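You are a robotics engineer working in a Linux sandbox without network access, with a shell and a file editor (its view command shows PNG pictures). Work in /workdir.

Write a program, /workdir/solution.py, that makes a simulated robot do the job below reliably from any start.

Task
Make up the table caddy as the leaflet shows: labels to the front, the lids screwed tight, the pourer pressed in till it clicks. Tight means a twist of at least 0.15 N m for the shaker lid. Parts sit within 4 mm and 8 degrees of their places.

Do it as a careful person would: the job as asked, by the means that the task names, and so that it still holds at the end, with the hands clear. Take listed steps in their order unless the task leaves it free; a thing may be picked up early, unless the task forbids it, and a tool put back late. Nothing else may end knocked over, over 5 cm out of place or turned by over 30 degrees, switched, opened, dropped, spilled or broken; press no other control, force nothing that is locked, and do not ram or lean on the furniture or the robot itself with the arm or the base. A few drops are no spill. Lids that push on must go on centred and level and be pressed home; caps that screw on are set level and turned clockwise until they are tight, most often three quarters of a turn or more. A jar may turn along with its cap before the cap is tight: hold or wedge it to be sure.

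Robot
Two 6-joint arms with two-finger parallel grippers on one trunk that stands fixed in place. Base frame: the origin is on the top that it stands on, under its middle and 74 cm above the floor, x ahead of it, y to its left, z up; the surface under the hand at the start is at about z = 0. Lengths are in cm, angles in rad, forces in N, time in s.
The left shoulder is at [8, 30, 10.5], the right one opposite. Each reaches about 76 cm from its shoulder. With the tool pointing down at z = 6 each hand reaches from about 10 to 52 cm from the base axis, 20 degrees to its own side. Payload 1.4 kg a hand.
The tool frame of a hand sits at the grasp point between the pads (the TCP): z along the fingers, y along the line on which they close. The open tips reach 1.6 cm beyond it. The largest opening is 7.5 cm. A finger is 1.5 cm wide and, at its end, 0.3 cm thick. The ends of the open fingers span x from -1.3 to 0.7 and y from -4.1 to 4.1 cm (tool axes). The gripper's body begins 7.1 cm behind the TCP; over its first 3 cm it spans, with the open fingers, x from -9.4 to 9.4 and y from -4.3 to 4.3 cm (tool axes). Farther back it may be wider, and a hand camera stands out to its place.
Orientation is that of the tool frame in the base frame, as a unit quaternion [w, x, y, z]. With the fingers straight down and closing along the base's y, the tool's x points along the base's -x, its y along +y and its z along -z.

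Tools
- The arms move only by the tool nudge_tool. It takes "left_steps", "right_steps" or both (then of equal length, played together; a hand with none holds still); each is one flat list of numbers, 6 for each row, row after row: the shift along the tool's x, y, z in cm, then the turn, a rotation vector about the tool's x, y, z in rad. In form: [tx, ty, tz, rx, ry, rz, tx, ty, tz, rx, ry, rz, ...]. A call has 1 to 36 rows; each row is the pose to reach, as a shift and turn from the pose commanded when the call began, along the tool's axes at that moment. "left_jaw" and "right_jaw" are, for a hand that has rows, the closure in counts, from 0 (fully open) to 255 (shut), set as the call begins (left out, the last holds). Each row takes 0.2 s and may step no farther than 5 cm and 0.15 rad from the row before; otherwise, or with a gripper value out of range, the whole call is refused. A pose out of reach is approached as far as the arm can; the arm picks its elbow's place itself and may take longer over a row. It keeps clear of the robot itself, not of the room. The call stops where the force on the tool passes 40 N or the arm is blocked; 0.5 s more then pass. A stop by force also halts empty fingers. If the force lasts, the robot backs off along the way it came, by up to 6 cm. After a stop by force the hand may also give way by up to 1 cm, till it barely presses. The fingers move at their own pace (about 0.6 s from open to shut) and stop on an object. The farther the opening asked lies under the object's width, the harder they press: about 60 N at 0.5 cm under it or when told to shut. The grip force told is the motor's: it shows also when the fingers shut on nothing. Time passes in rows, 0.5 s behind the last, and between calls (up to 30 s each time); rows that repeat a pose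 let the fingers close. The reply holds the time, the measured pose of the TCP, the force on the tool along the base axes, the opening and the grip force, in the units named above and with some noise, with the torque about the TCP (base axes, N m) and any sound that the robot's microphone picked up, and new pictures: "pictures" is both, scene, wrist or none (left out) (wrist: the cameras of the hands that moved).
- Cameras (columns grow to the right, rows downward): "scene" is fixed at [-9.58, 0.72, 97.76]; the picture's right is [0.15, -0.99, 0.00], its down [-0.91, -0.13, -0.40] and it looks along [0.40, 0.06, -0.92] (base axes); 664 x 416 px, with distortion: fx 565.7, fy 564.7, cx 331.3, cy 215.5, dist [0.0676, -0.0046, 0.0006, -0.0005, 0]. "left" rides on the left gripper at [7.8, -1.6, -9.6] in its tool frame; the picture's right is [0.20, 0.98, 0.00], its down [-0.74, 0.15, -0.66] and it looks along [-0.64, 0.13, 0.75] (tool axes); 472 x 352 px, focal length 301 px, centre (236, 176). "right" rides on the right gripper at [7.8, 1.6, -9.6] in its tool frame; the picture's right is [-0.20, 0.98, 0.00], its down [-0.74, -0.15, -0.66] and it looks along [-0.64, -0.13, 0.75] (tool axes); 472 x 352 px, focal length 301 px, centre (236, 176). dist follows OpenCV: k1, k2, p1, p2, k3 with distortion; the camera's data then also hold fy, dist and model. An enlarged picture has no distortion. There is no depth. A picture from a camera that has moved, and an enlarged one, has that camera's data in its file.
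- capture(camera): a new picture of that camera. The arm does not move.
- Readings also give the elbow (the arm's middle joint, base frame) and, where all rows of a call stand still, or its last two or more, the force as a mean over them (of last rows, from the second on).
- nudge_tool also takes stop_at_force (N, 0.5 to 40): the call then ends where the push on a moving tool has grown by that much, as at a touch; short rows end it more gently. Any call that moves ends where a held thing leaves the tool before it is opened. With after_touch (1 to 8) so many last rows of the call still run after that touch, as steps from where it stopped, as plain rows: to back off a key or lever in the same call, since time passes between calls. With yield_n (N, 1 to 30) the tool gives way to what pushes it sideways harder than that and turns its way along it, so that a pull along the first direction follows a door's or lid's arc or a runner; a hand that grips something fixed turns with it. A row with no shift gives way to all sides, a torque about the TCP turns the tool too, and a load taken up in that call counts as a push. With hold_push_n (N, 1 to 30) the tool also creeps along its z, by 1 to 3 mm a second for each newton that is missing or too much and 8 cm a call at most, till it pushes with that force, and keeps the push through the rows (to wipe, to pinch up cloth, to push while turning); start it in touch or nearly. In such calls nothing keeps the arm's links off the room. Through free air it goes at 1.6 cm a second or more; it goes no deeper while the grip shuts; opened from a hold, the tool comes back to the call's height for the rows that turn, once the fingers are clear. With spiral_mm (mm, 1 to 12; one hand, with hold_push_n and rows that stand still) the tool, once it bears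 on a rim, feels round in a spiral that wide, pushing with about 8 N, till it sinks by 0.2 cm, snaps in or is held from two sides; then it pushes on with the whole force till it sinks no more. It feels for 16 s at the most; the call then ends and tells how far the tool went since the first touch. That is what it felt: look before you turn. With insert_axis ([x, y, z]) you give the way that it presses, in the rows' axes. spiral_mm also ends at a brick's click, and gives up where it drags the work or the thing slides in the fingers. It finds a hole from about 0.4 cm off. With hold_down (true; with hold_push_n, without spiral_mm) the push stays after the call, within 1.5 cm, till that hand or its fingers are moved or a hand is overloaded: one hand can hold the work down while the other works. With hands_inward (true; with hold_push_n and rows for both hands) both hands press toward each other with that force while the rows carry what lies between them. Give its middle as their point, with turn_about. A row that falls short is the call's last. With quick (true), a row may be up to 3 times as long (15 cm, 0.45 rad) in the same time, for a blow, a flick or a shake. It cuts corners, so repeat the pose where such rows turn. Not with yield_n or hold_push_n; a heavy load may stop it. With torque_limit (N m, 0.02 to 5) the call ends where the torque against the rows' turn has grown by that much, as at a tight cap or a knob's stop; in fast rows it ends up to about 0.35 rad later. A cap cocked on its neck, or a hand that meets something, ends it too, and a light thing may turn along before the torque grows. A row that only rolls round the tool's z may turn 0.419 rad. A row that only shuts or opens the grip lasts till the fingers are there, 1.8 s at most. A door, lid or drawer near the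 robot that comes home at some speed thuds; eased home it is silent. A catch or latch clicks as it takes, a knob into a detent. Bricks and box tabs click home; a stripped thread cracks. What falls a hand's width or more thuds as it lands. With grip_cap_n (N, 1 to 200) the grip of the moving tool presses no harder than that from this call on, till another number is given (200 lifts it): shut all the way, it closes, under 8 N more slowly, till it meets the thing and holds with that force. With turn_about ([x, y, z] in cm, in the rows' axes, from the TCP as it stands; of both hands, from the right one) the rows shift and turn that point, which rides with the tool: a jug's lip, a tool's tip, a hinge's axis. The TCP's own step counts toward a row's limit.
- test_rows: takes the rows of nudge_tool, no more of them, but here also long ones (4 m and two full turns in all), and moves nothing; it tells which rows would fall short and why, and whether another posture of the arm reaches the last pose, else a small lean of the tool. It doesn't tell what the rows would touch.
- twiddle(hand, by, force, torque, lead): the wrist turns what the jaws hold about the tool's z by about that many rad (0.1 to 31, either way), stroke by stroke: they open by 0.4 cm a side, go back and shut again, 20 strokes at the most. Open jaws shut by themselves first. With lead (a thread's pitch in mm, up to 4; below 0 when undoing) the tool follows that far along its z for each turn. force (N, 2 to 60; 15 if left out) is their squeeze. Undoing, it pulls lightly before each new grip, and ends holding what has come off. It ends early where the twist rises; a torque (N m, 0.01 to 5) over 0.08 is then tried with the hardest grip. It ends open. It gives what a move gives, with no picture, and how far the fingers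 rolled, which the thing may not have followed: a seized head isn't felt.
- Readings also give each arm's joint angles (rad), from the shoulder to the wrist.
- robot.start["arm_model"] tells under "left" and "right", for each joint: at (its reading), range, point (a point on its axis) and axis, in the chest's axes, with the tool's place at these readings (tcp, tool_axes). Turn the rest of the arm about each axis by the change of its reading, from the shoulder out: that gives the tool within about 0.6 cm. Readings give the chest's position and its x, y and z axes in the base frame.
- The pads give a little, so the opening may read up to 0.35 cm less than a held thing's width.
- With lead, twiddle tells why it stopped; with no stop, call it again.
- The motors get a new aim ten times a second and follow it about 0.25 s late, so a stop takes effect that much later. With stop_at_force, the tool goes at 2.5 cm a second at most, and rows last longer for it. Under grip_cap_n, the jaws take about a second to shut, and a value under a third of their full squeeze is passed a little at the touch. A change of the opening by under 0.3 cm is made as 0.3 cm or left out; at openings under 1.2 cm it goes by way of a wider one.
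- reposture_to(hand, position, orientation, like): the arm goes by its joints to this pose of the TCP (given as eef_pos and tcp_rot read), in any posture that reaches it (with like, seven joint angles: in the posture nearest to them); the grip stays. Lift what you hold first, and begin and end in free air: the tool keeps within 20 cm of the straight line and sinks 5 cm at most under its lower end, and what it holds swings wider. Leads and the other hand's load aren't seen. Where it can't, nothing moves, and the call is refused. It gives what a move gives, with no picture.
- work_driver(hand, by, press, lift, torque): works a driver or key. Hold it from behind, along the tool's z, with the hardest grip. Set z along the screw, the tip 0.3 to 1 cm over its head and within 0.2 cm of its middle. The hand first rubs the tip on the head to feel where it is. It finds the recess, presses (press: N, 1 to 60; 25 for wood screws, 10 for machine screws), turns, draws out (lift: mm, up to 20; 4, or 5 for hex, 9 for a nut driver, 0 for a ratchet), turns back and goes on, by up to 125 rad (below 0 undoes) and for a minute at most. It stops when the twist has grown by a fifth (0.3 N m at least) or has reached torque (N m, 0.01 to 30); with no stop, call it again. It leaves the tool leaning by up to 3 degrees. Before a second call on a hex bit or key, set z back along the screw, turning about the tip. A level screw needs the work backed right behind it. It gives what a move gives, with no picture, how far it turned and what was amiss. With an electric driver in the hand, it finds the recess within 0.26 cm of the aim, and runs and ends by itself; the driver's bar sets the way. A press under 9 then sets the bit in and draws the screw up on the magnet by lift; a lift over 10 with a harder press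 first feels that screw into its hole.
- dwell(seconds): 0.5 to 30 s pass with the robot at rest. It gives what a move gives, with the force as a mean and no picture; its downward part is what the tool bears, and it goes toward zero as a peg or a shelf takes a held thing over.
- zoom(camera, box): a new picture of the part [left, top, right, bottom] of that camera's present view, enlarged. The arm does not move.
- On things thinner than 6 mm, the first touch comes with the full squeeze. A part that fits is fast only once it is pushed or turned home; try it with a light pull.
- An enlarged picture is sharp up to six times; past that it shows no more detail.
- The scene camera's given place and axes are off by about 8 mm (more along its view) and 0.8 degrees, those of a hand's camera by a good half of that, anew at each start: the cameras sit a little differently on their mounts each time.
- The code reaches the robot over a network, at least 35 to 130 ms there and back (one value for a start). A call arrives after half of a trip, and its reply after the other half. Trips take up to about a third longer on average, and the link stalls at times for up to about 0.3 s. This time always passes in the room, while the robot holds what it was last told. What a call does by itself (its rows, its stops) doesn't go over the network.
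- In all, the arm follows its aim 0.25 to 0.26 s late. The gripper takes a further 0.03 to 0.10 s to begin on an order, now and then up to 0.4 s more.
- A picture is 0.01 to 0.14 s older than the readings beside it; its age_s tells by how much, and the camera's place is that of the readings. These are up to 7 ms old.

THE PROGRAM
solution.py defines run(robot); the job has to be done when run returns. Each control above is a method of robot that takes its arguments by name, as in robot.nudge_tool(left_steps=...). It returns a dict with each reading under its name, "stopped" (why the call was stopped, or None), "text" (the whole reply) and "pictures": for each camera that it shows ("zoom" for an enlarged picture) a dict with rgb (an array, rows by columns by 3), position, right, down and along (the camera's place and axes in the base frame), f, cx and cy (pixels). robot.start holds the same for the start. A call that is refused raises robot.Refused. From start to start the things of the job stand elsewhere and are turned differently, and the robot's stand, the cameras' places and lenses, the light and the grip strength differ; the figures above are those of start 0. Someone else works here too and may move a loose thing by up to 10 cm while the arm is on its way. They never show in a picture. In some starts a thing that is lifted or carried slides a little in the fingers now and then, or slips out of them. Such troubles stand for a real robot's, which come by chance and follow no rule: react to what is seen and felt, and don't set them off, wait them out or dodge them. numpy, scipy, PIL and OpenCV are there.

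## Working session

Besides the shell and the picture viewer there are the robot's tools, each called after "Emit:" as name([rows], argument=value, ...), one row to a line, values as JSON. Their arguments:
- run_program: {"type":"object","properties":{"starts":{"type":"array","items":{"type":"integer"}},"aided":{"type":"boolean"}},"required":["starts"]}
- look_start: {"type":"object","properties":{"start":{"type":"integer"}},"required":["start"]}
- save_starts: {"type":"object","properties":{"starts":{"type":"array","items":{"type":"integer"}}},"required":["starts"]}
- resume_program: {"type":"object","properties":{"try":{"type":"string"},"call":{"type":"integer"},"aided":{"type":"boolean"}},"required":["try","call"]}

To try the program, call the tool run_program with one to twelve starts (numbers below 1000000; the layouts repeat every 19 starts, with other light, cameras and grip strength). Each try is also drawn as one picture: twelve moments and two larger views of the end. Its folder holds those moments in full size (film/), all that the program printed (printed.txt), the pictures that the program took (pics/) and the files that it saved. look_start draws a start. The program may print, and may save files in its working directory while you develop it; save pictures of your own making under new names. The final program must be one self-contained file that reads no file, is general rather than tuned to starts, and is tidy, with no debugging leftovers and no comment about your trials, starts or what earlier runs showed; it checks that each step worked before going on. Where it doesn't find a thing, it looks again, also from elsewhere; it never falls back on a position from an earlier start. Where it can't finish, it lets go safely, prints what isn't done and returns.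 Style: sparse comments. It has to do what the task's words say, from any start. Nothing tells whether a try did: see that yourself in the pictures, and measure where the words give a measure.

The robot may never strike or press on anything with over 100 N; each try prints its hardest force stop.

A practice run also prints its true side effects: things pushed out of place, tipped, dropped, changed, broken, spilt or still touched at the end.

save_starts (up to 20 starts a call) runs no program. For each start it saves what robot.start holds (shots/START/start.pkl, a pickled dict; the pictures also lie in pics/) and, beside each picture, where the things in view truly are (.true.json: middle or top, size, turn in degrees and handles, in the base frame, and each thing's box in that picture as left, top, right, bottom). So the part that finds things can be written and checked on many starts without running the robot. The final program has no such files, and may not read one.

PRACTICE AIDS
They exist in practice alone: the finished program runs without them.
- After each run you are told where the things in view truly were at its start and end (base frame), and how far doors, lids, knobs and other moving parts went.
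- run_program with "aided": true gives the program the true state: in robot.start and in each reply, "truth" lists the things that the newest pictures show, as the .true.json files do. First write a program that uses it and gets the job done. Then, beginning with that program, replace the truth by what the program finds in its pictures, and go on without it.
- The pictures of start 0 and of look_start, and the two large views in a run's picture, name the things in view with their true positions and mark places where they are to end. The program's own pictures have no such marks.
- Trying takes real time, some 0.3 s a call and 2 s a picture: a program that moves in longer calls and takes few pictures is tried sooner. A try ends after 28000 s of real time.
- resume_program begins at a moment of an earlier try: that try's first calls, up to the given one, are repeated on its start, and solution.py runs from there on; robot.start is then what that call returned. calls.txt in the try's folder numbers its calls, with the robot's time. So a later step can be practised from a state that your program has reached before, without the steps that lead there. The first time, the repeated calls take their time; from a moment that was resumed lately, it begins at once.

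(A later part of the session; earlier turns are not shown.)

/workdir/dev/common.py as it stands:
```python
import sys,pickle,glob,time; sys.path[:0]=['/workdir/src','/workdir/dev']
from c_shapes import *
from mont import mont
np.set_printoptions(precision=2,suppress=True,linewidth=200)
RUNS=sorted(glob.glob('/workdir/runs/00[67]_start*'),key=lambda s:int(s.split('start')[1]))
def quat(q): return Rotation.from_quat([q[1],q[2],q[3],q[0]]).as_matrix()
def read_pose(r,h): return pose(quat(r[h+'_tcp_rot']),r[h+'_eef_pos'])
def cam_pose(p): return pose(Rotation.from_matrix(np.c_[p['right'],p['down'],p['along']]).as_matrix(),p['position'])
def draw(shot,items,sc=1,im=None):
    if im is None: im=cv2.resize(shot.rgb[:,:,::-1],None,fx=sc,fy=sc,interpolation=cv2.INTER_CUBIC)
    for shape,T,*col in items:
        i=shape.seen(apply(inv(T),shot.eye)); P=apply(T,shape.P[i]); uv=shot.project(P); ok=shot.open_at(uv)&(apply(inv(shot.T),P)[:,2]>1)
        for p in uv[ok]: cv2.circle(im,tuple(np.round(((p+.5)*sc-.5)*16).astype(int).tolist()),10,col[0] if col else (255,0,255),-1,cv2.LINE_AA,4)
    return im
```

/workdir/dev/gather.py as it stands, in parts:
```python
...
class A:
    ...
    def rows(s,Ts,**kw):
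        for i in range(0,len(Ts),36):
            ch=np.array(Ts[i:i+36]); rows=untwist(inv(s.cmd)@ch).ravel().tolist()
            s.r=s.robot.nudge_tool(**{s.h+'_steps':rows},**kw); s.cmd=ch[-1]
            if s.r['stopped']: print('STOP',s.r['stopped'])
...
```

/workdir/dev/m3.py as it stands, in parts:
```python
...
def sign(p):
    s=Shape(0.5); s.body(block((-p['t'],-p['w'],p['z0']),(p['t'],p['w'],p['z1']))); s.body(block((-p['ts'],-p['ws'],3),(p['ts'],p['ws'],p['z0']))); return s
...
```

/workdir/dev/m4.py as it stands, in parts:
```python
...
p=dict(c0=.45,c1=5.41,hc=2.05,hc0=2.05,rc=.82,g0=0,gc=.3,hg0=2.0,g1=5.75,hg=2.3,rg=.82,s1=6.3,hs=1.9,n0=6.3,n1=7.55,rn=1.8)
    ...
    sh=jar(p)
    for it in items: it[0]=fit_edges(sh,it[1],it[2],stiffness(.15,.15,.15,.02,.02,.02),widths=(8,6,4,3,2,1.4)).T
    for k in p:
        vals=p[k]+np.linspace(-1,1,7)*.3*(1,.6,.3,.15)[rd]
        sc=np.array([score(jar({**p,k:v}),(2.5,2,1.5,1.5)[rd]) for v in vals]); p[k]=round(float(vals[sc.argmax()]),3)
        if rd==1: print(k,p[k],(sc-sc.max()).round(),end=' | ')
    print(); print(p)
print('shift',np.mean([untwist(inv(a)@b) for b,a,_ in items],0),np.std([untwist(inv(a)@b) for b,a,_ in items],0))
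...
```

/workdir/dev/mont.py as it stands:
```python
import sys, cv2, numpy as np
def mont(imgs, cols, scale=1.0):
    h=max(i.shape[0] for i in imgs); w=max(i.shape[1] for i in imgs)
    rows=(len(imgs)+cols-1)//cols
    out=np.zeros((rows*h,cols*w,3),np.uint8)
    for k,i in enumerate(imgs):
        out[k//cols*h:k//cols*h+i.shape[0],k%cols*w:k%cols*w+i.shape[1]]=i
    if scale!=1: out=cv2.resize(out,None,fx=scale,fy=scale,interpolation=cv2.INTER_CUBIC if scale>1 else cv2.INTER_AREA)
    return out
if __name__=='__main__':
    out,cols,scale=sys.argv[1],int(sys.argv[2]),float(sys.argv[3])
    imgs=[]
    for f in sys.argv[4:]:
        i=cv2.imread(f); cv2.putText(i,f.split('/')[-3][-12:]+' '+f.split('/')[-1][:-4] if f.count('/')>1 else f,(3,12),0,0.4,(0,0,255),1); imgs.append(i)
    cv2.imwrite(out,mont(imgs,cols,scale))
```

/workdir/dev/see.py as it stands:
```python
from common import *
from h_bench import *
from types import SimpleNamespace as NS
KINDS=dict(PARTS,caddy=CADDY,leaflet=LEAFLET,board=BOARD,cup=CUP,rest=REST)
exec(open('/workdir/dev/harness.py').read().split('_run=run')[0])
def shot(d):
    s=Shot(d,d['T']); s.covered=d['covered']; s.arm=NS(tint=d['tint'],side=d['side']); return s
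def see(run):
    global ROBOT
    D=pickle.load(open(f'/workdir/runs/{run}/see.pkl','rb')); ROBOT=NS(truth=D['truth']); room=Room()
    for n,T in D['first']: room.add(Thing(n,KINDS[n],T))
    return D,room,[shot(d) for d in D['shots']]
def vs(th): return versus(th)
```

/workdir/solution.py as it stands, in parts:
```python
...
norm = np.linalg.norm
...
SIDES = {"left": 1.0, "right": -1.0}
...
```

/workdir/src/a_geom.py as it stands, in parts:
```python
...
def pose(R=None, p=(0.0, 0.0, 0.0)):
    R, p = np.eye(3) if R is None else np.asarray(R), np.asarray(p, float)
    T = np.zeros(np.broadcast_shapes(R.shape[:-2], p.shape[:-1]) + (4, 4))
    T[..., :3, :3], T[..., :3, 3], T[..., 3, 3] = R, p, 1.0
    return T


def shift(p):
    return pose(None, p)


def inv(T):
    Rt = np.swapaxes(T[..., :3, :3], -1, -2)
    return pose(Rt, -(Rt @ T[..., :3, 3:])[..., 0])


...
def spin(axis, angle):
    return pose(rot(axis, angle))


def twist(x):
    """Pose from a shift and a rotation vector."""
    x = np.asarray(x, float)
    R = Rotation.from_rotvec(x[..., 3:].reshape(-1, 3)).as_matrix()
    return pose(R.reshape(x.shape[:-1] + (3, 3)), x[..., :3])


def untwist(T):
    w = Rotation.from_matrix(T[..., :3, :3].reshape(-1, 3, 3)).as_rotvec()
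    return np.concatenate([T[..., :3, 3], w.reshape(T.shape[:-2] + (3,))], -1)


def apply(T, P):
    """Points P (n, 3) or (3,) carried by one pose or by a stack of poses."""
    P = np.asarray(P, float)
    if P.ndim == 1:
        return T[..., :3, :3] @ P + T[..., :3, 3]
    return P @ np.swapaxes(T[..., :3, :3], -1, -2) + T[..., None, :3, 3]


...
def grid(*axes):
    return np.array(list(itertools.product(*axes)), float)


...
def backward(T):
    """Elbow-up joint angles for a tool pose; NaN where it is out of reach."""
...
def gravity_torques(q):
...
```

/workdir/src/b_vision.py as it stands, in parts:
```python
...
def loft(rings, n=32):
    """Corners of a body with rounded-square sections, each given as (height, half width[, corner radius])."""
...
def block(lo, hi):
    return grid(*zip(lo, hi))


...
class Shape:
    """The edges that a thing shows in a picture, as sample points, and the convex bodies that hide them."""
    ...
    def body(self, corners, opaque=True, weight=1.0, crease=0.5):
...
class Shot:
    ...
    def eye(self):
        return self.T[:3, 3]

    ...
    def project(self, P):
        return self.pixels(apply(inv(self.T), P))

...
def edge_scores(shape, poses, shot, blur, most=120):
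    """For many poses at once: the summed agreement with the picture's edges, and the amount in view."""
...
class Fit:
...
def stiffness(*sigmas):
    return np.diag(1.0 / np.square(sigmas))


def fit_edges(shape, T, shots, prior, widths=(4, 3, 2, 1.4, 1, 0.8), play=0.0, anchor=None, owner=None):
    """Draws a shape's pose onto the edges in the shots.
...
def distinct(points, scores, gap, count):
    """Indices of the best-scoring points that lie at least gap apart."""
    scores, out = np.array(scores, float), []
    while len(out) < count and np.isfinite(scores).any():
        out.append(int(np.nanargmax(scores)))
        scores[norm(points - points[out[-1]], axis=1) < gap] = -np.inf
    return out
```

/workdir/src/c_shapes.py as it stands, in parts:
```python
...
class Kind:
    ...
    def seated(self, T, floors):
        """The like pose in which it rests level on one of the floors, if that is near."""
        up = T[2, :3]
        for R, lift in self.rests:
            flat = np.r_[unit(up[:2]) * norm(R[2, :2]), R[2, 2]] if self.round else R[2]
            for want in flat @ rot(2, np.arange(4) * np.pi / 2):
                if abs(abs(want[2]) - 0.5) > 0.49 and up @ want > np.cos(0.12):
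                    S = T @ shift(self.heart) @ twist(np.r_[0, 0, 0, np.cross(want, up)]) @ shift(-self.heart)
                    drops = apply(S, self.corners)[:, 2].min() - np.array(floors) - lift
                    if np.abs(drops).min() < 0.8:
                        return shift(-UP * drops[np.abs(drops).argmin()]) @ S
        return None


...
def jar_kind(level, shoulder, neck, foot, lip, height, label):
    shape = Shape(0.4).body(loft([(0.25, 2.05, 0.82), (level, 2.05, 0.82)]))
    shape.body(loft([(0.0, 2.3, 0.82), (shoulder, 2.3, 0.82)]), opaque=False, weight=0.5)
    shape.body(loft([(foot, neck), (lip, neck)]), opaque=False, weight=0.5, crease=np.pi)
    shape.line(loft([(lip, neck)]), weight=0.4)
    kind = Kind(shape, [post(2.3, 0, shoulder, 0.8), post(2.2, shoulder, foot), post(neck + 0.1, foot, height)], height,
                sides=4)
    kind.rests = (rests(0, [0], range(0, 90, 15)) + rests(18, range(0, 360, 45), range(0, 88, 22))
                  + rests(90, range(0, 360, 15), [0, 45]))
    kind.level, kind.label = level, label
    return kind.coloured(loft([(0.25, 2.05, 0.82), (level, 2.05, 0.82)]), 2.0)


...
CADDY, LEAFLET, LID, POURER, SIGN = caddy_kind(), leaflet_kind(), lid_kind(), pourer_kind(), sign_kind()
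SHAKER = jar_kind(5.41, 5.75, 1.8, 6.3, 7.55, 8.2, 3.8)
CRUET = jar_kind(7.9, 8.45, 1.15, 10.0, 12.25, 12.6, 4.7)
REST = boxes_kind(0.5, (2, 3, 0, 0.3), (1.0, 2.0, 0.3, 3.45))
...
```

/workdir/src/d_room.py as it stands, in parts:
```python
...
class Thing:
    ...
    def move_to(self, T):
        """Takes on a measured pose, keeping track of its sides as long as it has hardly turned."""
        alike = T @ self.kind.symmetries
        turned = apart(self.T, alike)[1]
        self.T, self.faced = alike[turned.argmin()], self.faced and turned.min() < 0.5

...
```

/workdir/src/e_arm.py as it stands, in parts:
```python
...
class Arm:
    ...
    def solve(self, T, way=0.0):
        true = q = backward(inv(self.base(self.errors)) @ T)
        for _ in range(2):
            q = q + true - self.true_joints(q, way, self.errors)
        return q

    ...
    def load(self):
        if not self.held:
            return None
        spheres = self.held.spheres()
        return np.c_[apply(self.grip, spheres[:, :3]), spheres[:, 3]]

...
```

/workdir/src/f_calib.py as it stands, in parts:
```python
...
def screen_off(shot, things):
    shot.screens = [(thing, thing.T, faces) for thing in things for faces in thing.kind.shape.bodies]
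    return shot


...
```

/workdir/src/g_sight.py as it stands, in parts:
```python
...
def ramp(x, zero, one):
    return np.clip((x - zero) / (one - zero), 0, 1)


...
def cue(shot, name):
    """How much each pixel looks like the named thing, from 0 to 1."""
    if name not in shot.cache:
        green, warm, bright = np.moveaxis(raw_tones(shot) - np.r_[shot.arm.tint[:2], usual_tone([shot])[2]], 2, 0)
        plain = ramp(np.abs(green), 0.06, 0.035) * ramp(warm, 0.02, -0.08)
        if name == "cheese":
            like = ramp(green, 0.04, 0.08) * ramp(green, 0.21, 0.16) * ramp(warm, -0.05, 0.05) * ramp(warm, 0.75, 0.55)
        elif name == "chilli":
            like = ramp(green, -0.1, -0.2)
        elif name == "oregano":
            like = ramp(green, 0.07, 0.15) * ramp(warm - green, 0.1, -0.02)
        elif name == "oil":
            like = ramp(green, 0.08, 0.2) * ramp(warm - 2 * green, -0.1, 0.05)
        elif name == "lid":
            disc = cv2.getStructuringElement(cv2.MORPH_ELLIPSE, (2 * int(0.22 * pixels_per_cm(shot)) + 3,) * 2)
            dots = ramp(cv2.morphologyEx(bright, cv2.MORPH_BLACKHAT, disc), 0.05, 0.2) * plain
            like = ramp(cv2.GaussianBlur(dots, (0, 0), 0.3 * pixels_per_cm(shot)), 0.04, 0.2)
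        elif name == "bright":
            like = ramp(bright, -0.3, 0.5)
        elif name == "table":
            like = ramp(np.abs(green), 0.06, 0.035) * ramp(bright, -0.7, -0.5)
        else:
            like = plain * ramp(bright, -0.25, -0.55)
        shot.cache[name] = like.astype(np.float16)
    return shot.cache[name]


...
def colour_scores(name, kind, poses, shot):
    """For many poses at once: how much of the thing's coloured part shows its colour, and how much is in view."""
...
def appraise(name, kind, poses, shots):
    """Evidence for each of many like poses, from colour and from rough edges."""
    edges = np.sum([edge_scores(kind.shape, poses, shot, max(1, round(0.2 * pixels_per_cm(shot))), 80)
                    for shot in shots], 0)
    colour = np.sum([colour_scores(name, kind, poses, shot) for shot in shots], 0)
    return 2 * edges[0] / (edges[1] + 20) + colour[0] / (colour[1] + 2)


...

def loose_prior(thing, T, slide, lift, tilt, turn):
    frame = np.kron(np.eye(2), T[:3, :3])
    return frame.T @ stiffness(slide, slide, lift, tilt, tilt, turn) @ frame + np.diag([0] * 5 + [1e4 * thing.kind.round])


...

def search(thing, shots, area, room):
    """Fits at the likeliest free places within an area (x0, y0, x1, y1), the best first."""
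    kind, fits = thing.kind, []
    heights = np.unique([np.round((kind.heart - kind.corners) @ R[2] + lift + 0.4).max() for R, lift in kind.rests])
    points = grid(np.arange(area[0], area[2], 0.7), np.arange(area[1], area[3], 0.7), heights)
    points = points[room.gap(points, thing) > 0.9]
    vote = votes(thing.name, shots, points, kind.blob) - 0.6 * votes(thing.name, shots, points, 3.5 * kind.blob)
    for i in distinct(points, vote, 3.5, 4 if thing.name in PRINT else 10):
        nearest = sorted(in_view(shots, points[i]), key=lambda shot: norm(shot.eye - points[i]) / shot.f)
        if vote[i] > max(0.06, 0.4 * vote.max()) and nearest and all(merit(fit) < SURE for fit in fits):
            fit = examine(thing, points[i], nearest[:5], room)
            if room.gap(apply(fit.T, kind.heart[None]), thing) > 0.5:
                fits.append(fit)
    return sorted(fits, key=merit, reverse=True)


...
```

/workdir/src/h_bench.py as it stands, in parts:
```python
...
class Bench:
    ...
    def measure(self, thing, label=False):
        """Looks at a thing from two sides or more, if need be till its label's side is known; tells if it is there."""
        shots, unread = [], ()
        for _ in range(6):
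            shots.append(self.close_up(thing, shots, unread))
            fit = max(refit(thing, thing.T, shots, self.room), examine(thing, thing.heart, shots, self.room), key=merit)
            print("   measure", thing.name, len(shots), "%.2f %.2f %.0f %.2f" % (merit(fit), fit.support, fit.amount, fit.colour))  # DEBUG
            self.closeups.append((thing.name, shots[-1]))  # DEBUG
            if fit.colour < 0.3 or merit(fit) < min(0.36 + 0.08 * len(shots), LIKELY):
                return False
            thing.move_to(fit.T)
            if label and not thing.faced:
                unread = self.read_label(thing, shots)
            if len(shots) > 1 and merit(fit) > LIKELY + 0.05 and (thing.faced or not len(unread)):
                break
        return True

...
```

View /workdir/v/m_jar.png

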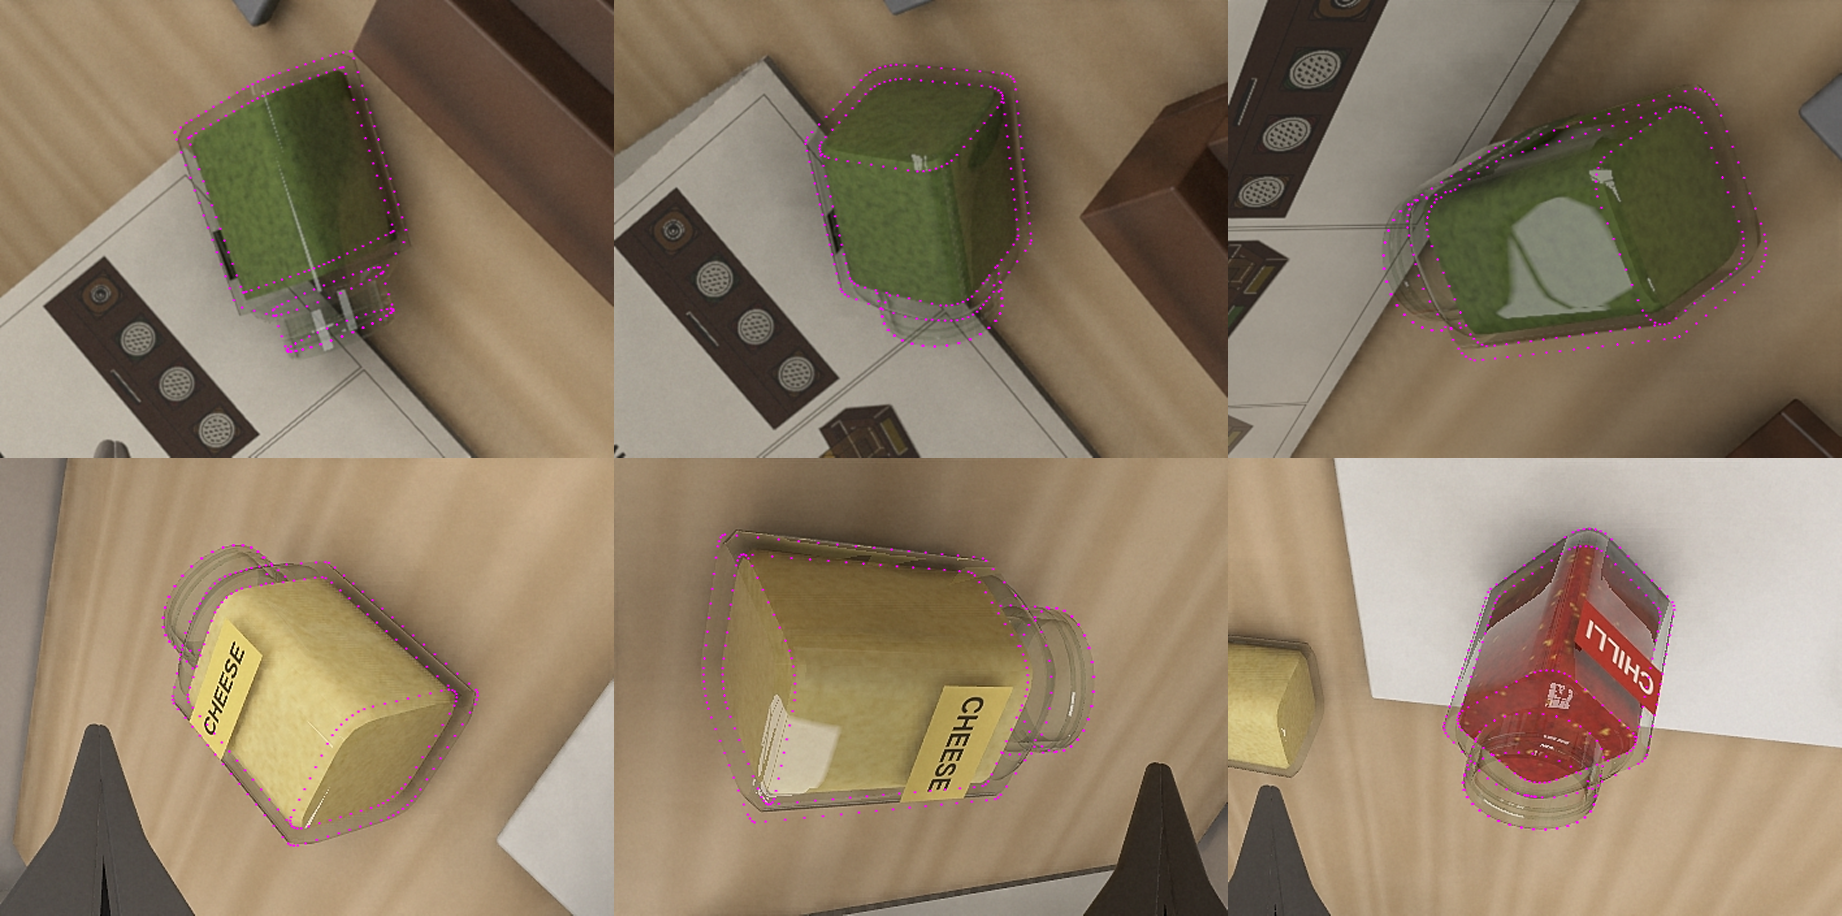

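```bash
cd /workdir && export OMP_NUM_THREADS=1 OPENBLAS_NUM_THREADS=1 && python - <<'E'
import re
s=open('dev/m4.py').read()
s=s.replace("    for it in items: it[0]=fit_edges(sh,it[1],it[2],stiffness(.15,.15,.15,.02,.02,.02),widths=(8,6,4,3,2,1.4)).T",
"""    for it in items:
        if rd in(0,2):
            fs=[fit_edges(sh,it[1]@shift(d),it[2],stiffness(.3,.3,.3,.02,.02,.02),widths=(4,2.5,1.5),anchor=it[1]) for d in grid(*[(-.25,0,.25)]*3)]
            f=max(fs,key=lambda f:f.support); it[0]=f.T
            if rd==2: print('%.2f'%f.support,(it[2][0].T[:3,:3].T@(f.T[:3,3]-it[1][:3,3])).round(2),(f.T[:3,3]-it[1][:3,3]).round(2),it[2][0].arm.side,'%.0f'%(it[2][0].f/norm(it[2][0].eye-f.T[:3,3])))
        else: it[0]=fit_edges(sh,it[0],it[2],stiffness(.3,.3,.3,.02,.02,.02),widths=(2,1.5),anchor=it[1]).T""")
s=s.replace("        if rd==1: print(k,p[k],(sc-sc.max()).round(),end=' | ')\n","").replace("print(); print(p)","if rd in(1,3): print(p)")
open('dev/m4.py','w').write(s)
E
python dev/m4.py jar > v/j.txt & python dev/m4.py cruet > v/c.txt; wait; cat v/j.txt v/c.txt
```

```text
012_start13 oregano 6 90 [ 0.  1. -0.]
012_start12 cheese 3 90 [-1.  0.  0.]
012_start12 chilli 2 0 [-0.  0.  1.]
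012_start7 oregano 4 0 [-0. -0.  1.]
012_start7 cheese 3 0 [0. 0. 1.]
{'c0': 0.35, 'c1': 5.41, 'hc': 2.05, 'hc0': 2.05, 'rc': 0.82, 'g0': -0.12, 'gc': 0.04, 'hg0': 1.84, 'g1': 5.85, 'hg': 2.3, 'rg': 0.82, 's1': 6.4, 'hs': 1.9, 'n0': 6.28, 'n1': 7.75, 'rn': 1.8}
0.54 [0.17 0.09 0.17] [ 0.14  0.13 -0.16] left 22
0.59 [ 0.17 -0.27  0.25] [ 0.17  0.06 -0.36] right 30
0.61 [0.09 0.1  0.09] [ 0.07  0.14 -0.03] left 24
0.54 [0.16 0.2  0.18] [ 0.21  0.21 -0.11] left 22
0.58 [-0.03 -0.23 -0.19] [ 0.12 -0.27 -0.01] right 31
0.61 [0.08 0.12 0.14] [ 0.12  0.16 -0.03] left 24
0.56 [ 0.27 -0.14 -0.17] [-0.12 -0.26 -0.2 ] left 29
0.53 [-0.25 -0.44  0.01] [-0.06  0.16 -0.48] left 33
0.54 [-0.23 -0.47  0.16] [-0.03  0.09 -0.54] left 33
0.75 [-0.23 -0.12 -0.25] [-0.34 -0.04  0.09] left 27
0.75 [-0.04 -0.01 -0.22] [-0.05 -0.19  0.1 ] left 20
0.64 [ 0.03 -0.02 -0.19] [-0.13  0.13  0.08] right 24
0.64 [-0.04 -0.06 -0.09] [-0.04 -0.11 -0.  ] right 20
0.63 [-0.03 -0.09 -0.2 ] [-0.13  0.18  0.04] right 21
0.58 [-0.11 -0.09 -0.02] [ 0.03 -0.14 -0.01] right 21
0.66 [ 0.02  0.11 -0.25] [-0.16  0.06  0.21] left 29
0.69 [ 0.14  0.05 -0.13] [-0.1   0.    0.17] left 24
0.68 [ 0.06  0.   -0.19] [-0.05 -0.1   0.16] left 23
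{'c0': 0.335, 'c1': 5.425, 'hc': 2.05, 'hc0': 2.05, 'rc': 0.82, 'g0': -0.105, 'gc': 0.01, 'hg0': 1.87, 'g1': 5.82, 'hg': 2.3, 'rg': 0.835, 's1': 6.445, 'hs': 1.9, 'n0': 6.34, 'n1': 7.75, 'rn': 1.83}
shift [ 0.04 -0.04  0.07 -0.   -0.    0.  ] [0.21 0.13 0.12 0.01 0.01 0.  ]
012_start7 oil 6 90 [ 0. -1. -0.]
012_start12 oil 4 90 [-0.71  0.71 -0.  ]
011_start18 oil 2 90 [-0.71  0.71  0.  ]
012_start13 oil 6 0 [-0.  0.  1.]
{'c0': 0.45, 'c1': 7.9, 'hc': 2.05, 'hc0': 2.05, 'rc': 0.82, 'g0': -0.2, 'gc': 0.2, 'hg0': 1.9, 'g1': 8.55, 'hg': 2.3, 'rg': 0.88, 's1': 10.1, 'hs': 1.3, 'n0': 10.0, 'n1': 12.25, 'rn': 1.15}
0.56 [ 0.03 -0.43  0.1 ] [-0.13 -0.19 -0.38] right 21
0.61 [-0.02 -0.22 -0.28] [-0.04  0.34 -0.11] right 23
0.61 [-0.49 -0.19  0.17] [-0.    0.07 -0.55] right 23
0.59 [-0.35 -0.16  0.13] [ 0.02  0.07 -0.4 ] right 28
0.56 [ 0.01 -0.21 -0.22] [-0.21 -0.2  -0.11] right 25
0.52 [ 0.19 -0.22  0.15] [ 0.01 -0.07 -0.32] right 28
0.58 [-0.14  0.09  0.21] [ 0.17 -0.08 -0.18] right 23
0.60 [ 0.18 -0.34  0.12] [ 0.33  0.21 -0.12] right 24
0.55 [-0.08 -0.02  0.4 ] [ 0.22  0.02 -0.35] right 33
0.58 [-0.03 -0.46  0.23] [ 0.27  0.05 -0.44] right 24
0.68 [-0.01 -0.46  0.1 ] [ 0.27  0.21 -0.32] right 27
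0.59 [-0.01 -0.    0.43] [ 0.05  0.01 -0.43] right 26
0.27 [-0.24  0.22 -0.01] [-0.11 -0.26 -0.15] right 21
0.31 [-0.5  -0.06  0.07] [0.48 0.1  0.12] right 16
0.28 [ 0.11 -0.3  -0.15] [-0.19  0.29  0.04] right 22
0.33 [ 0.16 -0.11 -0.05] [ 0.19 -0.03 -0.06] right 22
0.29 [ 0.22 -0.19  0.12] [ 0.29  0.1  -0.08] right 15
0.31 [-0.21  0.4   0.06] [0.31 0.04 0.32] right 17
{'c0': 0.45, 'c1': 7.945, 'hc': 2.035, 'hc0': 2.05, 'rc': 0.805, 'g0': -0.2, 'gc': 0.23, 'hg0': 1.9, 'g1': 8.535, 'hg': 2.3, 'rg': 0.88, 's1': 10.085, 'hs': 1.27, 'n0': 10.045, 'n1': 12.25, 'rn': 1.18}
shift [ 0.11 -0.01  0.05 -0.    0.    0.  ] [0.19 0.29 0.16 0.01 0.01 0.01]
```

View /workdir/v/m_jar.png

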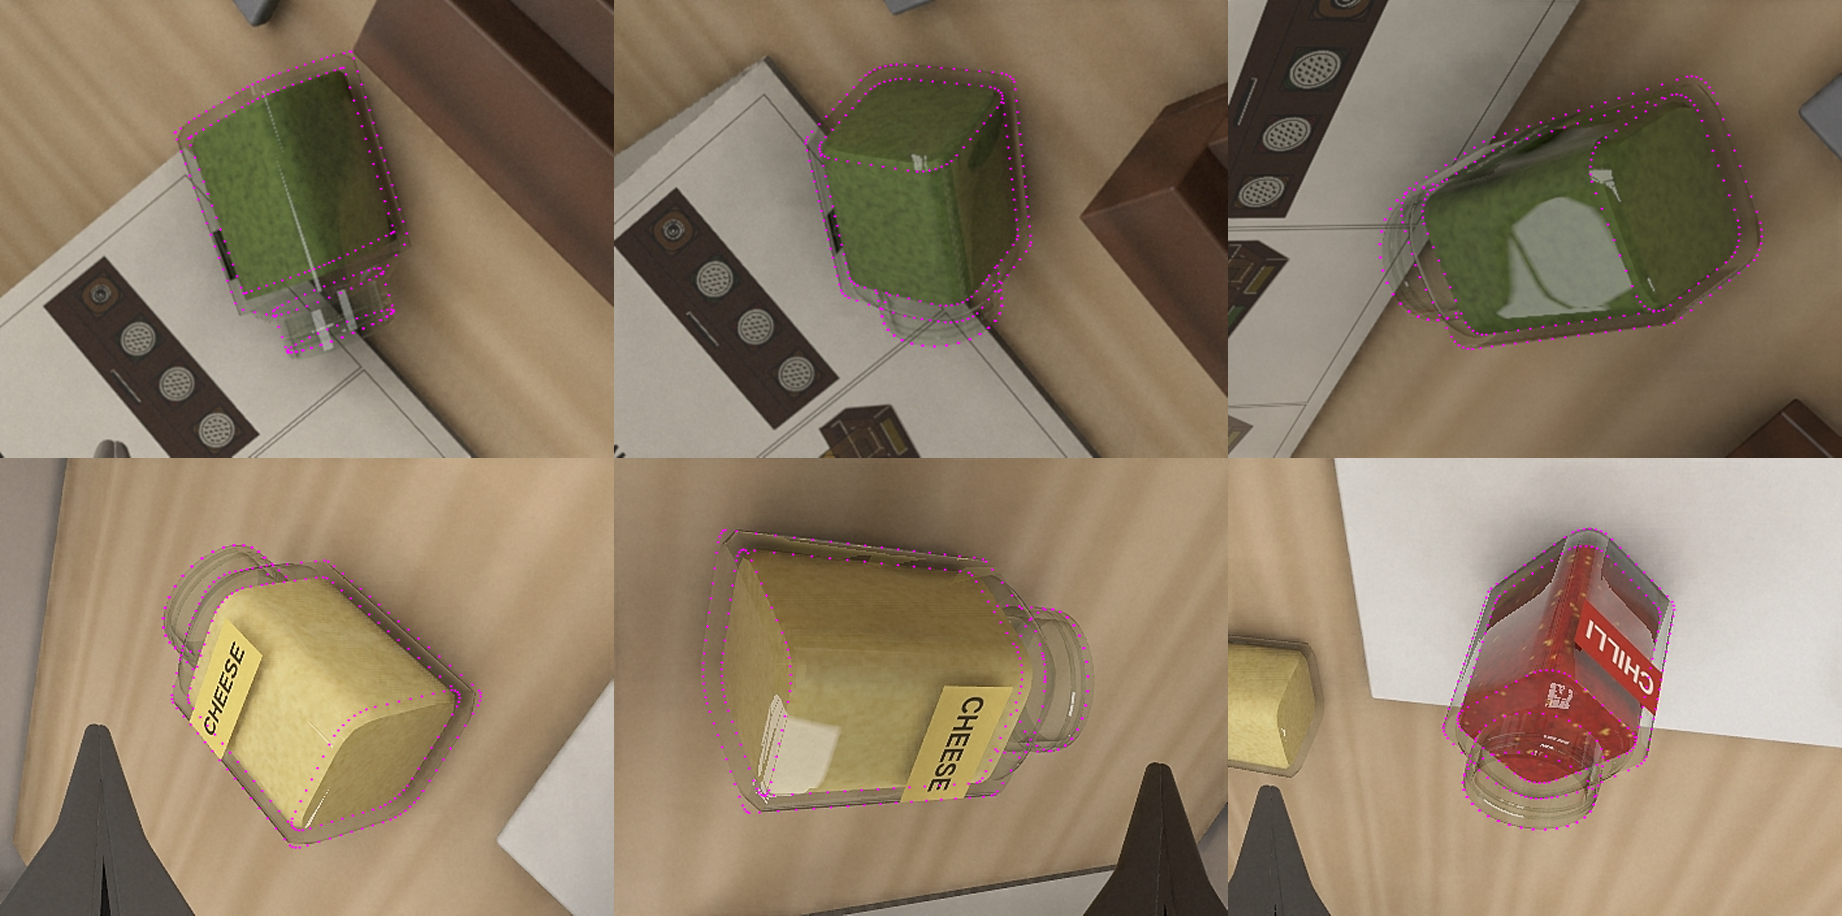

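```bash
cd /workdir && export OMP_NUM_THREADS=1 OPENBLAS_NUM_THREADS=1 && python - <<'E'
import re
def sub(f,a,b):
    s=open(f).read(); assert a in s,(f,a); open(f,'w').write(s.replace(a,b,1))
sub('src/c_shapes.py','''    shape = Shape(0.4).body(loft([(0.25, 2.05, 0.82), (level, 2.05, 0.82)]))
    shape.body(loft([(0.0, 2.3, 0.82), (shoulder, 2.3, 0.82)]), opaque=False, weight=0.5)
''','''    contents = loft([(0.4, 2.05, 0.82), (level, 2.05, 0.82)])
    glass = loft([(-0.03, 2.05, 0.82), (0.15, 2.3, 0.85), (shoulder, 2.3, 0.85), (foot + 0.1, neck + 0.08)])
    shape = Shape(0.4).body(contents).body(glass, opaque=False, weight=0.5, crease=np.pi)
''')
sub('src/c_shapes.py','kind.coloured(loft([(0.25, 2.05, 0.82), (level, 2.05, 0.82)]), 2.0)','kind.coloured(contents, 2.0)')
sub('src/c_shapes.py','jar_kind(5.41, 5.75, 1.8, 6.3, 7.55, 8.2, 3.8)','jar_kind(5.43, 5.8, 1.82, 6.35, 7.75, 8.2, 3.8)')
sub('src/c_shapes.py','jar_kind(7.9, 8.45, 1.15, 10.0, 12.25, 12.6, 4.7)','jar_kind(7.92, 8.5, 1.17, 10.0, 12.25, 12.6, 4.7)')
sub('src/c_shapes.py','up @ want > np.cos(0.12)','up @ want > np.cos(0.1)')
sub('src/a_geom.py','''def apply(T, P):''','''def adjoint(T):
    """Carries a small shift and turn from the frame T into the frame that T is given in."""
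    R = T[:3, :3]
    return np.block([[R, np.cross(T[:3, 3], R.T).T], [np.zeros((3, 3)), R]])


def apply(T, P):''')
s=open('src/g_sight.py').read()
a=s.index('def loose_prior'); b=s.index('def search(')
s=s[:a]+'''def spread(thing, T, frame, *sigmas):
    """Information that holds a thing at T, given how far it may shift and turn along the axes of a frame."""
    A = adjoint(inv(frame) @ T)
    return A.T @ stiffness(*sigmas) @ A + np.diag([0] * 5 + [1e5 * thing.kind.round])


def on_table(thing, T, slide, lift, tilt, turn):
    return spread(thing, T, shift(apply(T, thing.kind.heart)), slide, slide, lift, tilt, tilt, turn)


def coloured(thing, fit, shots):
    score, amount = np.sum([colour_scores(thing.name, thing.kind, fit.T[None], shot) for shot in shots], 0)[:, 0]
    fit.colour = score / (amount + 1)
    return fit


def merit(fit):
    return fit.score / (fit.amount + 15) + 0.25 * fit.colour


def track(thing, T, shot, prior):
    """The best fit near T to one close picture. It is tried from several sides, as glass shows each edge twice."""
    shape, scale = thing.kind.shape, shot.f / norm(shot.eye - apply(T, thing.kind.middle))
    draws = np.random.default_rng(0).normal(size=(1500, 6)) * np.linspace(0, 1.3, 1500)[:, None] ** 0.5
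    poses = T @ twist(draws @ np.linalg.inv(np.linalg.cholesky(prior)))
    score, amount = edge_scores(shape, poses, shot, max(1, round(0.08 * scale)))
    marks = shot.project(apply(poses, shape.P[::len(shape.P) // 4])).reshape(len(poses), -1)
    starts = poses[[0] + distinct(marks, score / (amount + 15), 0.4 * scale, 7)]
    widths = np.geomspace(max(0.14 * scale, 2), max(0.04 * scale, 1), 4)

    def worth(fit):
        away = untwist(inv(T) @ fit.T)
        return fit.score / (fit.amount + 15) - 0.004 * away @ prior @ away

    best = max((fit_edges(shape, start, [shot], prior, widths, anchor=T, owner=thing) for start in starts), key=worth)
    return fit_edges(shape, best.T, [shot], prior, widths[[2, 3, 3]], anchor=T, owner=thing)


def fuse(thing, T, shots, room):
    """Joins the fits to several close pictures, each of whose cameras may be a little off."""
    fits = [track(thing, T, shot, on_table(thing, T, 0.4, 0.3, 0.06, 0.1)) for shot in shots]
    doubt = np.linalg.inv(on_table(thing, T, 0.2, 0.2, 0.01, 0.01))
    weights = [fit.support ** 2 * np.linalg.inv(np.linalg.inv(fit.info + np.eye(6)) + doubt) for fit in fits]
    pull = sum(weight @ untwist(inv(T) @ fit.T) for weight, fit in zip(weights, fits))
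    T = T @ twist(np.linalg.solve(sum(weights) + 1e-3 * np.eye(6), pull))
    level = thing.kind.seated(T, room.floors(apply(T, thing.kind.middle)))
    return coloured(thing, Fit(T if level is None else level, *np.sum([(f.score, f.amount) for f in fits], 0)), shots)


def refit(thing, T, shots, room):
    """Fits a loose thing to all the shots at once, and seats it level if it nearly is."""
    shape, widths = thing.kind.shape, (6, 4, 3, 2, 1.4, 1)
    fit = fit_edges(shape, T, shots, on_table(thing, T, 1, 0.25, 0.1, 0.3), widths, 0.12, owner=thing)
    T = thing.kind.seated(fit.T, room.floors(apply(fit.T, thing.kind.middle)))
    if T is not None:
        seated = fit_edges(shape, T, shots, on_table(thing, T, 1, 0.08, 0.001, 0.3), widths, 0.12, owner=thing)
        fit = seated if seated.support > fit.support - 0.03 else fit
    return coloured(thing, fit, shots)


def examine(thing, spot, shots, room):
    """The best fits among all the ways in which the thing may rest with its coloured part near a spot."""
    kind, steps, starts, scores = thing.kind, np.arange(-2, 3) * 0.6, [], []
    for R, lift in kind.rests:
        floors = [0.0] if 0.1 < R[2, 2] < 0.99 else room.floors(spot + R @ (kind.middle - kind.heart))
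        offsets = grid(steps, steps, np.array(floors) + lift - (kind.corners @ R[2]).min())
        poses = pose(R, offsets + (spot - R @ kind.heart) * (1, 1, 0))
        score = appraise(thing.name, kind, poses, shots)
        starts.append(poses[score.argmax()])
        scores.append(score.max())
    starts = np.array(starts)
    picked = set(np.argsort(scores)[-2:]) | set(distinct(starts[:, :3, 2], scores, 0.25, 5))
    return sorted((refit(thing, starts[i], shots, room) for i in picked), key=merit, reverse=True)


def make_out(thing, shots, room):
    """The best fit to close pictures of a thing that is about where it was thought to be."""
    kind, fits = thing.kind, examine(thing, thing.heart, shots, room)
    starts = [fits[i].T for i in distinct(np.array([f.T[:3, 2] for f in fits]), [merit(f) for f in fits], 0.15, 2)]
    if abs(starts[0][2, 2]) < 0.3:
        heart = apply(starts[0], kind.heart)
        starts.append(shift(heart) @ spin(2, np.pi) @ shift(-heart) @ starts[0])
    return max((fuse(thing, T, shots, room) for T in starts + [thing.T]), key=merit)


'''+s[b:]
s=s.replace("fit = examine(thing, points[i], nearest[:5], room)","fit = examine(thing, points[i], nearest[:5], room)[0]")
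s=s.replace('''        elif name == "table":
            like = ramp(np.abs(green), 0.06, 0.035) * ramp(bright, -0.7, -0.5)
''','')
open('src/g_sight.py','w').write(s)
sub('src/h_bench.py',"max(refit(thing, thing.T, shots, self.room), examine(thing, thing.heart, shots, self.room), key=merit)","make_out(thing, shots, self.room)")
E
cat > dev/p9.py <<'E'
from see import *
for run in sys.argv[1:]:
    D,room,shots=see(run)
    groups=[]
    for n,d in D['close']:
        if groups and groups[-1][0]==n and len(groups[-1][1])<3 and not(n=='lid' and len(groups[-1][1])==2): groups[-1][1].append(shot(d))
        elif not groups or groups[-1][0]!=n or n=='lid': groups.append((n,[shot(d)]))
    print('==',run)
    for n,ss in groups:
        th=min((t for t in room.things if t.name==n),key=lambda t:norm(ss[0].project(t.middle)-ss[0].size/2)); out=''
        for k in range(1,len(ss)+1):
            t=time.time(); f=make_out(th,[screen_off(s,room.things) for s in ss[:k]],room); th.move_to(f.T); out+=' %.2f'%merit(f)
        print(vs(th),out,'col %.2f %.1fs'%(f.colour,time.time()-t), th.T[:3,2].round(1) if th.T[2,2]<.5 else '')
E
python dev/p9.py 012_start12 012_start7 011_start18 > v/j.txt & python dev/p9.py 012_start15 012_start13 > v/c.txt; wait; cat v/j.txt v/c.txt
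```

```text
== 012_start12
oil d[ 0.35  0.02 -0.09] t90/90 y0  0.70 0.73 0.72 col 0.81 3.4s [ 1.  0. -0.]
oregano d[0.25 0.04 0.  ] t0/0 y1  0.72 0.76 0.77 col 0.83 2.5s 
chilli d[-0.16 -0.13  0.  ] t0/0 y0  0.84 0.85 col 0.70 1.9s 
cheese d[-0.05  0.05 -0.02] t90/90 y0  0.74 0.76 0.74 col 0.89 3.4s [ 1. -0. -0.]
lid d[-0.03 -0.07  0.  ] t0/0 y0  0.82 0.92 col 0.86 1.0s 
lid d[-0.05 -0.13  0.  ] t0/0 y0  0.81 0.89 col 0.88 0.9s 
lid d[-0.1  -0.01  0.  ] t0/0 y0  0.85 0.93 col 0.86 0.9s 
BAD sign d[ 0.43  0.06 -0.02] t0/0 y-0  0.89 0.88 col 0.76 1.4s 
pourer d[0.19 0.01 0.  ] t0/0 y0  0.84 0.88 col 0.66 1.4s 
== 012_start7
oil d[-0.04  0.05 -0.02] t90/90 y0  0.64 0.67 0.69 col 0.67 3.6s [ 0.9 -0.4  0. ]
oregano d[-0.08  0.    0.  ] t0/0 y-1  0.72 0.75 col 0.78 1.8s 
BAD sign d[ 0.48  0.02 -0.02] t0/0 y0  0.85 0.89 col 0.61 1.3s 
oil d[ 0.04  0.08 -0.02] t90/90 y0  0.61 0.62 0.62 col 0.62 3.6s [ 0.9 -0.4 -0. ]
oregano d[-0.06 -0.01  0.  ] t0/0 y-1  0.70 0.73 col 0.74 1.8s 
chilli d[-0.17  0.06  0.  ] t0/0 y0  0.81 0.80 col 0.80 1.9s 
cheese d[-0.06 -0.    0.  ] t0/0 y0  0.79 0.78 0.79 col 0.68 2.7s 
lid d[-0.05 -0.05  0.  ] t0/0 y0  0.78 0.89 col 0.81 1.0s 
lid d[-0.03  0.01  0.  ] t0/0 y0  0.77 0.86 col 0.86 1.0s 
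lid d[-0.01  0.04  0.  ] t0/0 y0  0.75 0.88 col 0.71 1.0s 
sign d[ 0.37  0.13 -0.02] t0/0 y1  0.86 0.87 col 0.62 1.4s 
pourer d[0.04 0.15 0.  ] t0/0 y0  0.78 0.86 col 0.74 1.4s 
== 011_start18
oil d[ 0.24  0.1  -0.09] t90/90 y0  0.73 0.75 col 0.79 2.2s [ 1. -0.  0.]
oregano d[0.05 0.02 0.  ] t0/0 y-0  0.78 0.76 0.80 col 0.66 2.5s 
chilli d[-0.31  0.04  0.14] t16/16 y-0  0.75 0.78 0.78 col 0.75 2.7s 
cheese d[-0.23  0.12  0.  ] t0/0 y1  0.73 0.75 col 0.77 1.9s 
lid d[-0.21 -0.13  0.  ] t0/0 y0  0.73 0.81 col 0.84 0.9s 
lid d[-0.18 -0.02  0.  ] t0/0 y0  0.70 0.86 col 0.91 0.8s 
lid d[-0.17 -0.01  0.  ] t0/0 y0  0.68 0.85 col 0.90 0.8s 
sign d[ 0.34 -0.02 -0.02] t0/0 y-0  0.81 0.87 col 0.52 1.2s 
pourer d[ 0.3  -0.08  0.03] t90/90 y0  0.81 0.85 col 0.72 1.6s [ 1.   0.2 -0. ]
== 012_start15
oil d[-0.06  0.03  0.  ] t0/0 y1  0.72 0.76 col 0.61 1.9s 
oregano d[-0.05  0.07 -0.07] t20/20 y1  0.73 0.79 col 0.62 1.7s 
chilli d[-0.07 -0.03  0.  ] t0/0 y-1  0.69 0.77 col 0.80 1.7s 
cheese d[-0.12 -0.08  0.  ] t0/0 y-1  0.71 0.75 col 0.76 1.7s 
sign d[ 0.2  -0.19 -0.02] t0/0 y0  0.87 0.94 col 0.69 1.2s 
oil d[ 0.1  -0.13  0.  ] t0/0 y-0  0.69 0.75 col 0.56 1.9s 
oregano d[ 0.03  0.01 -0.01] t21/20 y1  0.74 0.76 0.79 col 0.68 2.8s 
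chilli d[-0.09 -0.13  0.  ] t0/0 y1  0.67 0.74 col 0.72 1.9s 
cheese d[-0.11 -0.12  0.  ] t0/0 y1  0.76 0.77 col 0.82 1.9s 
lid d[ 0.02 -0.04  0.  ] t0/0 y0  0.83 0.92 col 0.85 1.0s 
lid d[-0.14 -0.01  0.  ] t0/0 y0  0.72 0.81 col 0.78 0.9s 
BAD lid d[-0.41 -0.01  0.  ] t0/0 y0  0.76 0.84 col 0.73 1.1s 
sign d[ 0.32 -0.17 -0.02] t0/0 y-0  0.90 0.91 col 0.70 1.4s 
pourer d[-0.02 -0.07  0.03] t90/90 y0  0.81 0.86 col 0.80 1.8s [-1.  -0.2  0. ]
== 012_start13
BAD oil d[1.33 1.94 0.  ] t0/0 y2  0.69 0.71 col 0.53 2.0s 
oregano d[ 0.12  0.08 -0.02] t90/90 y0  0.61 0.66 0.67 col 0.61 3.1s [0.5 0.8 0. ]
BAD oil d[1.39 1.87 0.  ] t0/0 y2  0.67 0.70 0.69 col 0.45 2.8s 
oregano d[ 0.07  0.21 -0.02] t90/90 y0  0.59 0.62 0.65 col 0.65 3.4s [ 0.5  0.8 -0. ]
```

```bash
cd /workdir && export OMP_NUM_THREADS=1 OPENBLAS_NUM_THREADS=1
cat > dev/lag.py <<'E'
from common import *
for run in sys.argv[1:]:
    L=pickle.load(open(f'runs/{run}/log.pkl','rb'))
    for h in SIDES:
        foot=shift([6,30*SIDES[h],0]); aim=read_pose(L[0][2],h); rows=[]
        for n,k,r in L[1:]:
            if n!='nudge_tool' or h+'_steps' not in k: continue
            if r['stopped'] or any('out of reach' in key for key in r): break
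            A=aim@twist(np.reshape(k[h+'_steps'],(-1,6))); Q=backward(inv(foot)@A); aim=A[-1]
            if len(Q)<6: continue
            d=Q[-1]-Q[-4]; q=backward(inv(foot)@read_pose(r,h))
            rows.append((Q[-1]-q,np.where(abs(d)>.006,np.sign(d),0),gravity_torques(q),aim[:3,3]-read_pose(r,h)[:3,3]))
        lag,way,tau,dp=map(np.array,zip(*rows)); out=[]
        for j in range(6):
            m=way[:,j]!=0; X=np.c_[way[m,j],np.ones(m.sum()),tau[m,j]]; c=np.linalg.lstsq(X,lag[m,j],rcond=None)[0]; out.append('%.1f/%.1f/%.1f'%(c[0]*1e3,lag[m,j].mean()*1e3,(lag[m,j]-X@c).std()*1e3))
        print(run,h[0],len(lag),'band/mean/res mrad',*out,'dp',dp.mean(0),dp.std(0))
E
python dev/lag.py 011_start11 011_start18 012_start12 012_start7 012_start15 012_start13; cat dev/moved.py; for r in 011_start11 011_start18 012_start12 012_start7 012_start15; do python dev/moved.py $r | head -5; done
```

```text
011_start11 l 45 band/mean/res mrad 4.0/-1.1/3.4 3.8/-0.7/3.4 4.8/1.1/3.5 3.7/-2.0/3.1 5.4/-1.1/3.6 4.2/2.1/3.9 dp [ 0.02 -0.03  0.01] [0.08 0.1  0.12]
011_start11 r 24 band/mean/res mrad 3.0/-0.9/3.3 6.1/2.2/3.0 3.0/-0.1/4.7 1.9/0.6/4.2 3.9/1.3/3.3 3.1/1.7/3.4 dp [ 0.    0.01 -0.04] [0.1  0.08 0.12]
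011_start18 l 30 band/mean/res mrad 3.5/-0.5/2.7 4.6/-1.1/2.0 3.7/3.3/3.8 3.8/-4.8/3.8 4.9/0.1/2.5 4.1/-0.9/4.6 dp [ 0.01  0.01 -0.03] [0.1  0.07 0.11]
011_start18 r 27 band/mean/res mrad 4.2/-1.4/3.2 5.5/-3.6/2.3 3.9/5.2/3.8 3.7/-2.5/4.4 3.0/1.7/4.6 3.1/2.5/2.6 dp [-0.05  0.01  0.02] [0.09 0.1  0.17]
012_start12 l 28 band/mean/res mrad 3.2/1.8/4.4 5.4/1.7/4.0 6.2/-1.0/3.8 6.0/-0.1/4.9 4.9/-0.9/3.0 5.2/-1.5/4.8 dp [ 0.01 -0.    0.02] [0.16 0.12 0.18]
012_start12 r 31 band/mean/res mrad 2.9/1.4/3.3 4.8/0.1/6.7 2.1/0.2/12.6 5.0/-0.1/7.6 4.0/-0.4/3.7 4.6/-2.5/3.5 dp [-0.02  0.05  0.01] [0.1  0.12 0.16]
012_start7 l 29 band/mean/res mrad 1.3/1.8/9.3 5.4/0.0/3.3 3.8/-1.0/4.4 3.1/0.7/5.4 4.5/-1.4/2.9 5.1/-0.8/7.3 dp [-0.01 -0.03  0.03] [0.12 0.11 0.14]
012_start7 r 48 band/mean/res mrad 3.9/0.8/3.1 4.9/-0.9/3.3 4.3/1.7/4.7 3.3/-0.1/4.3 4.8/-0.2/3.4 3.8/0.6/3.4 dp [-0.05  0.03 -0.  ] [0.08 0.1  0.18]
012_start15 l 34 band/mean/res mrad 3.7/-0.8/4.5 5.2/-0.3/5.0 8.0/0.0/3.9 3.9/-0.5/5.9 5.4/0.1/3.5 5.3/-0.6/5.5 dp [-0.05 -0.03 -0.04] [0.12 0.14 0.19]
012_start15 r 30 band/mean/res mrad 1.8/2.5/4.7 3.7/0.2/5.0 6.6/0.2/8.6 3.0/-0.6/8.0 2.6/-0.6/2.9 6.5/-2.8/5.4 dp [-0.    0.07 -0.01] [0.1  0.12 0.12]
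012_start13 l 54 band/mean/res mrad 1.9/3.0/9.7 3.8/3.0/6.1 5.6/-4.8/8.6 4.6/3.5/6.8 5.4/-2.5/3.4 4.5/-3.5/6.7 dp [0.01 0.01 0.04] [0.12 0.15 0.13]
012_start13 r 62 band/mean/res mrad 4.2/-0.8/6.2 4.1/0.3/6.1 2.8/1.5/10.4 4.8/-0.4/6.7 3.4/2.3/4.5 2.4/-0.1/5.9 dp [-0.07  0.06 -0.02] [0.12 0.13 0.18]
from common import *
L=pickle.load(open(f'/workdir/runs/{sys.argv[1]}/log.pkl','rb')); last={}
for i,(n,k,r) in enumerate(L):
    for t in r.get('truth') or []:
        if 'size' not in t or 'lid' in t['name']: continue
        c=np.array(t['centre'])
        if t['name'] in last and norm(c-last[t['name']][1])>.15: print(last[t['name']][0],'->',i,t['name'],last[t['name']][1],c)
        last[t['name']]=i,c
74 -> 75 table number sign [ 35.7 -30.1   8.4] [ 35.4 -30.1   8.4]
```

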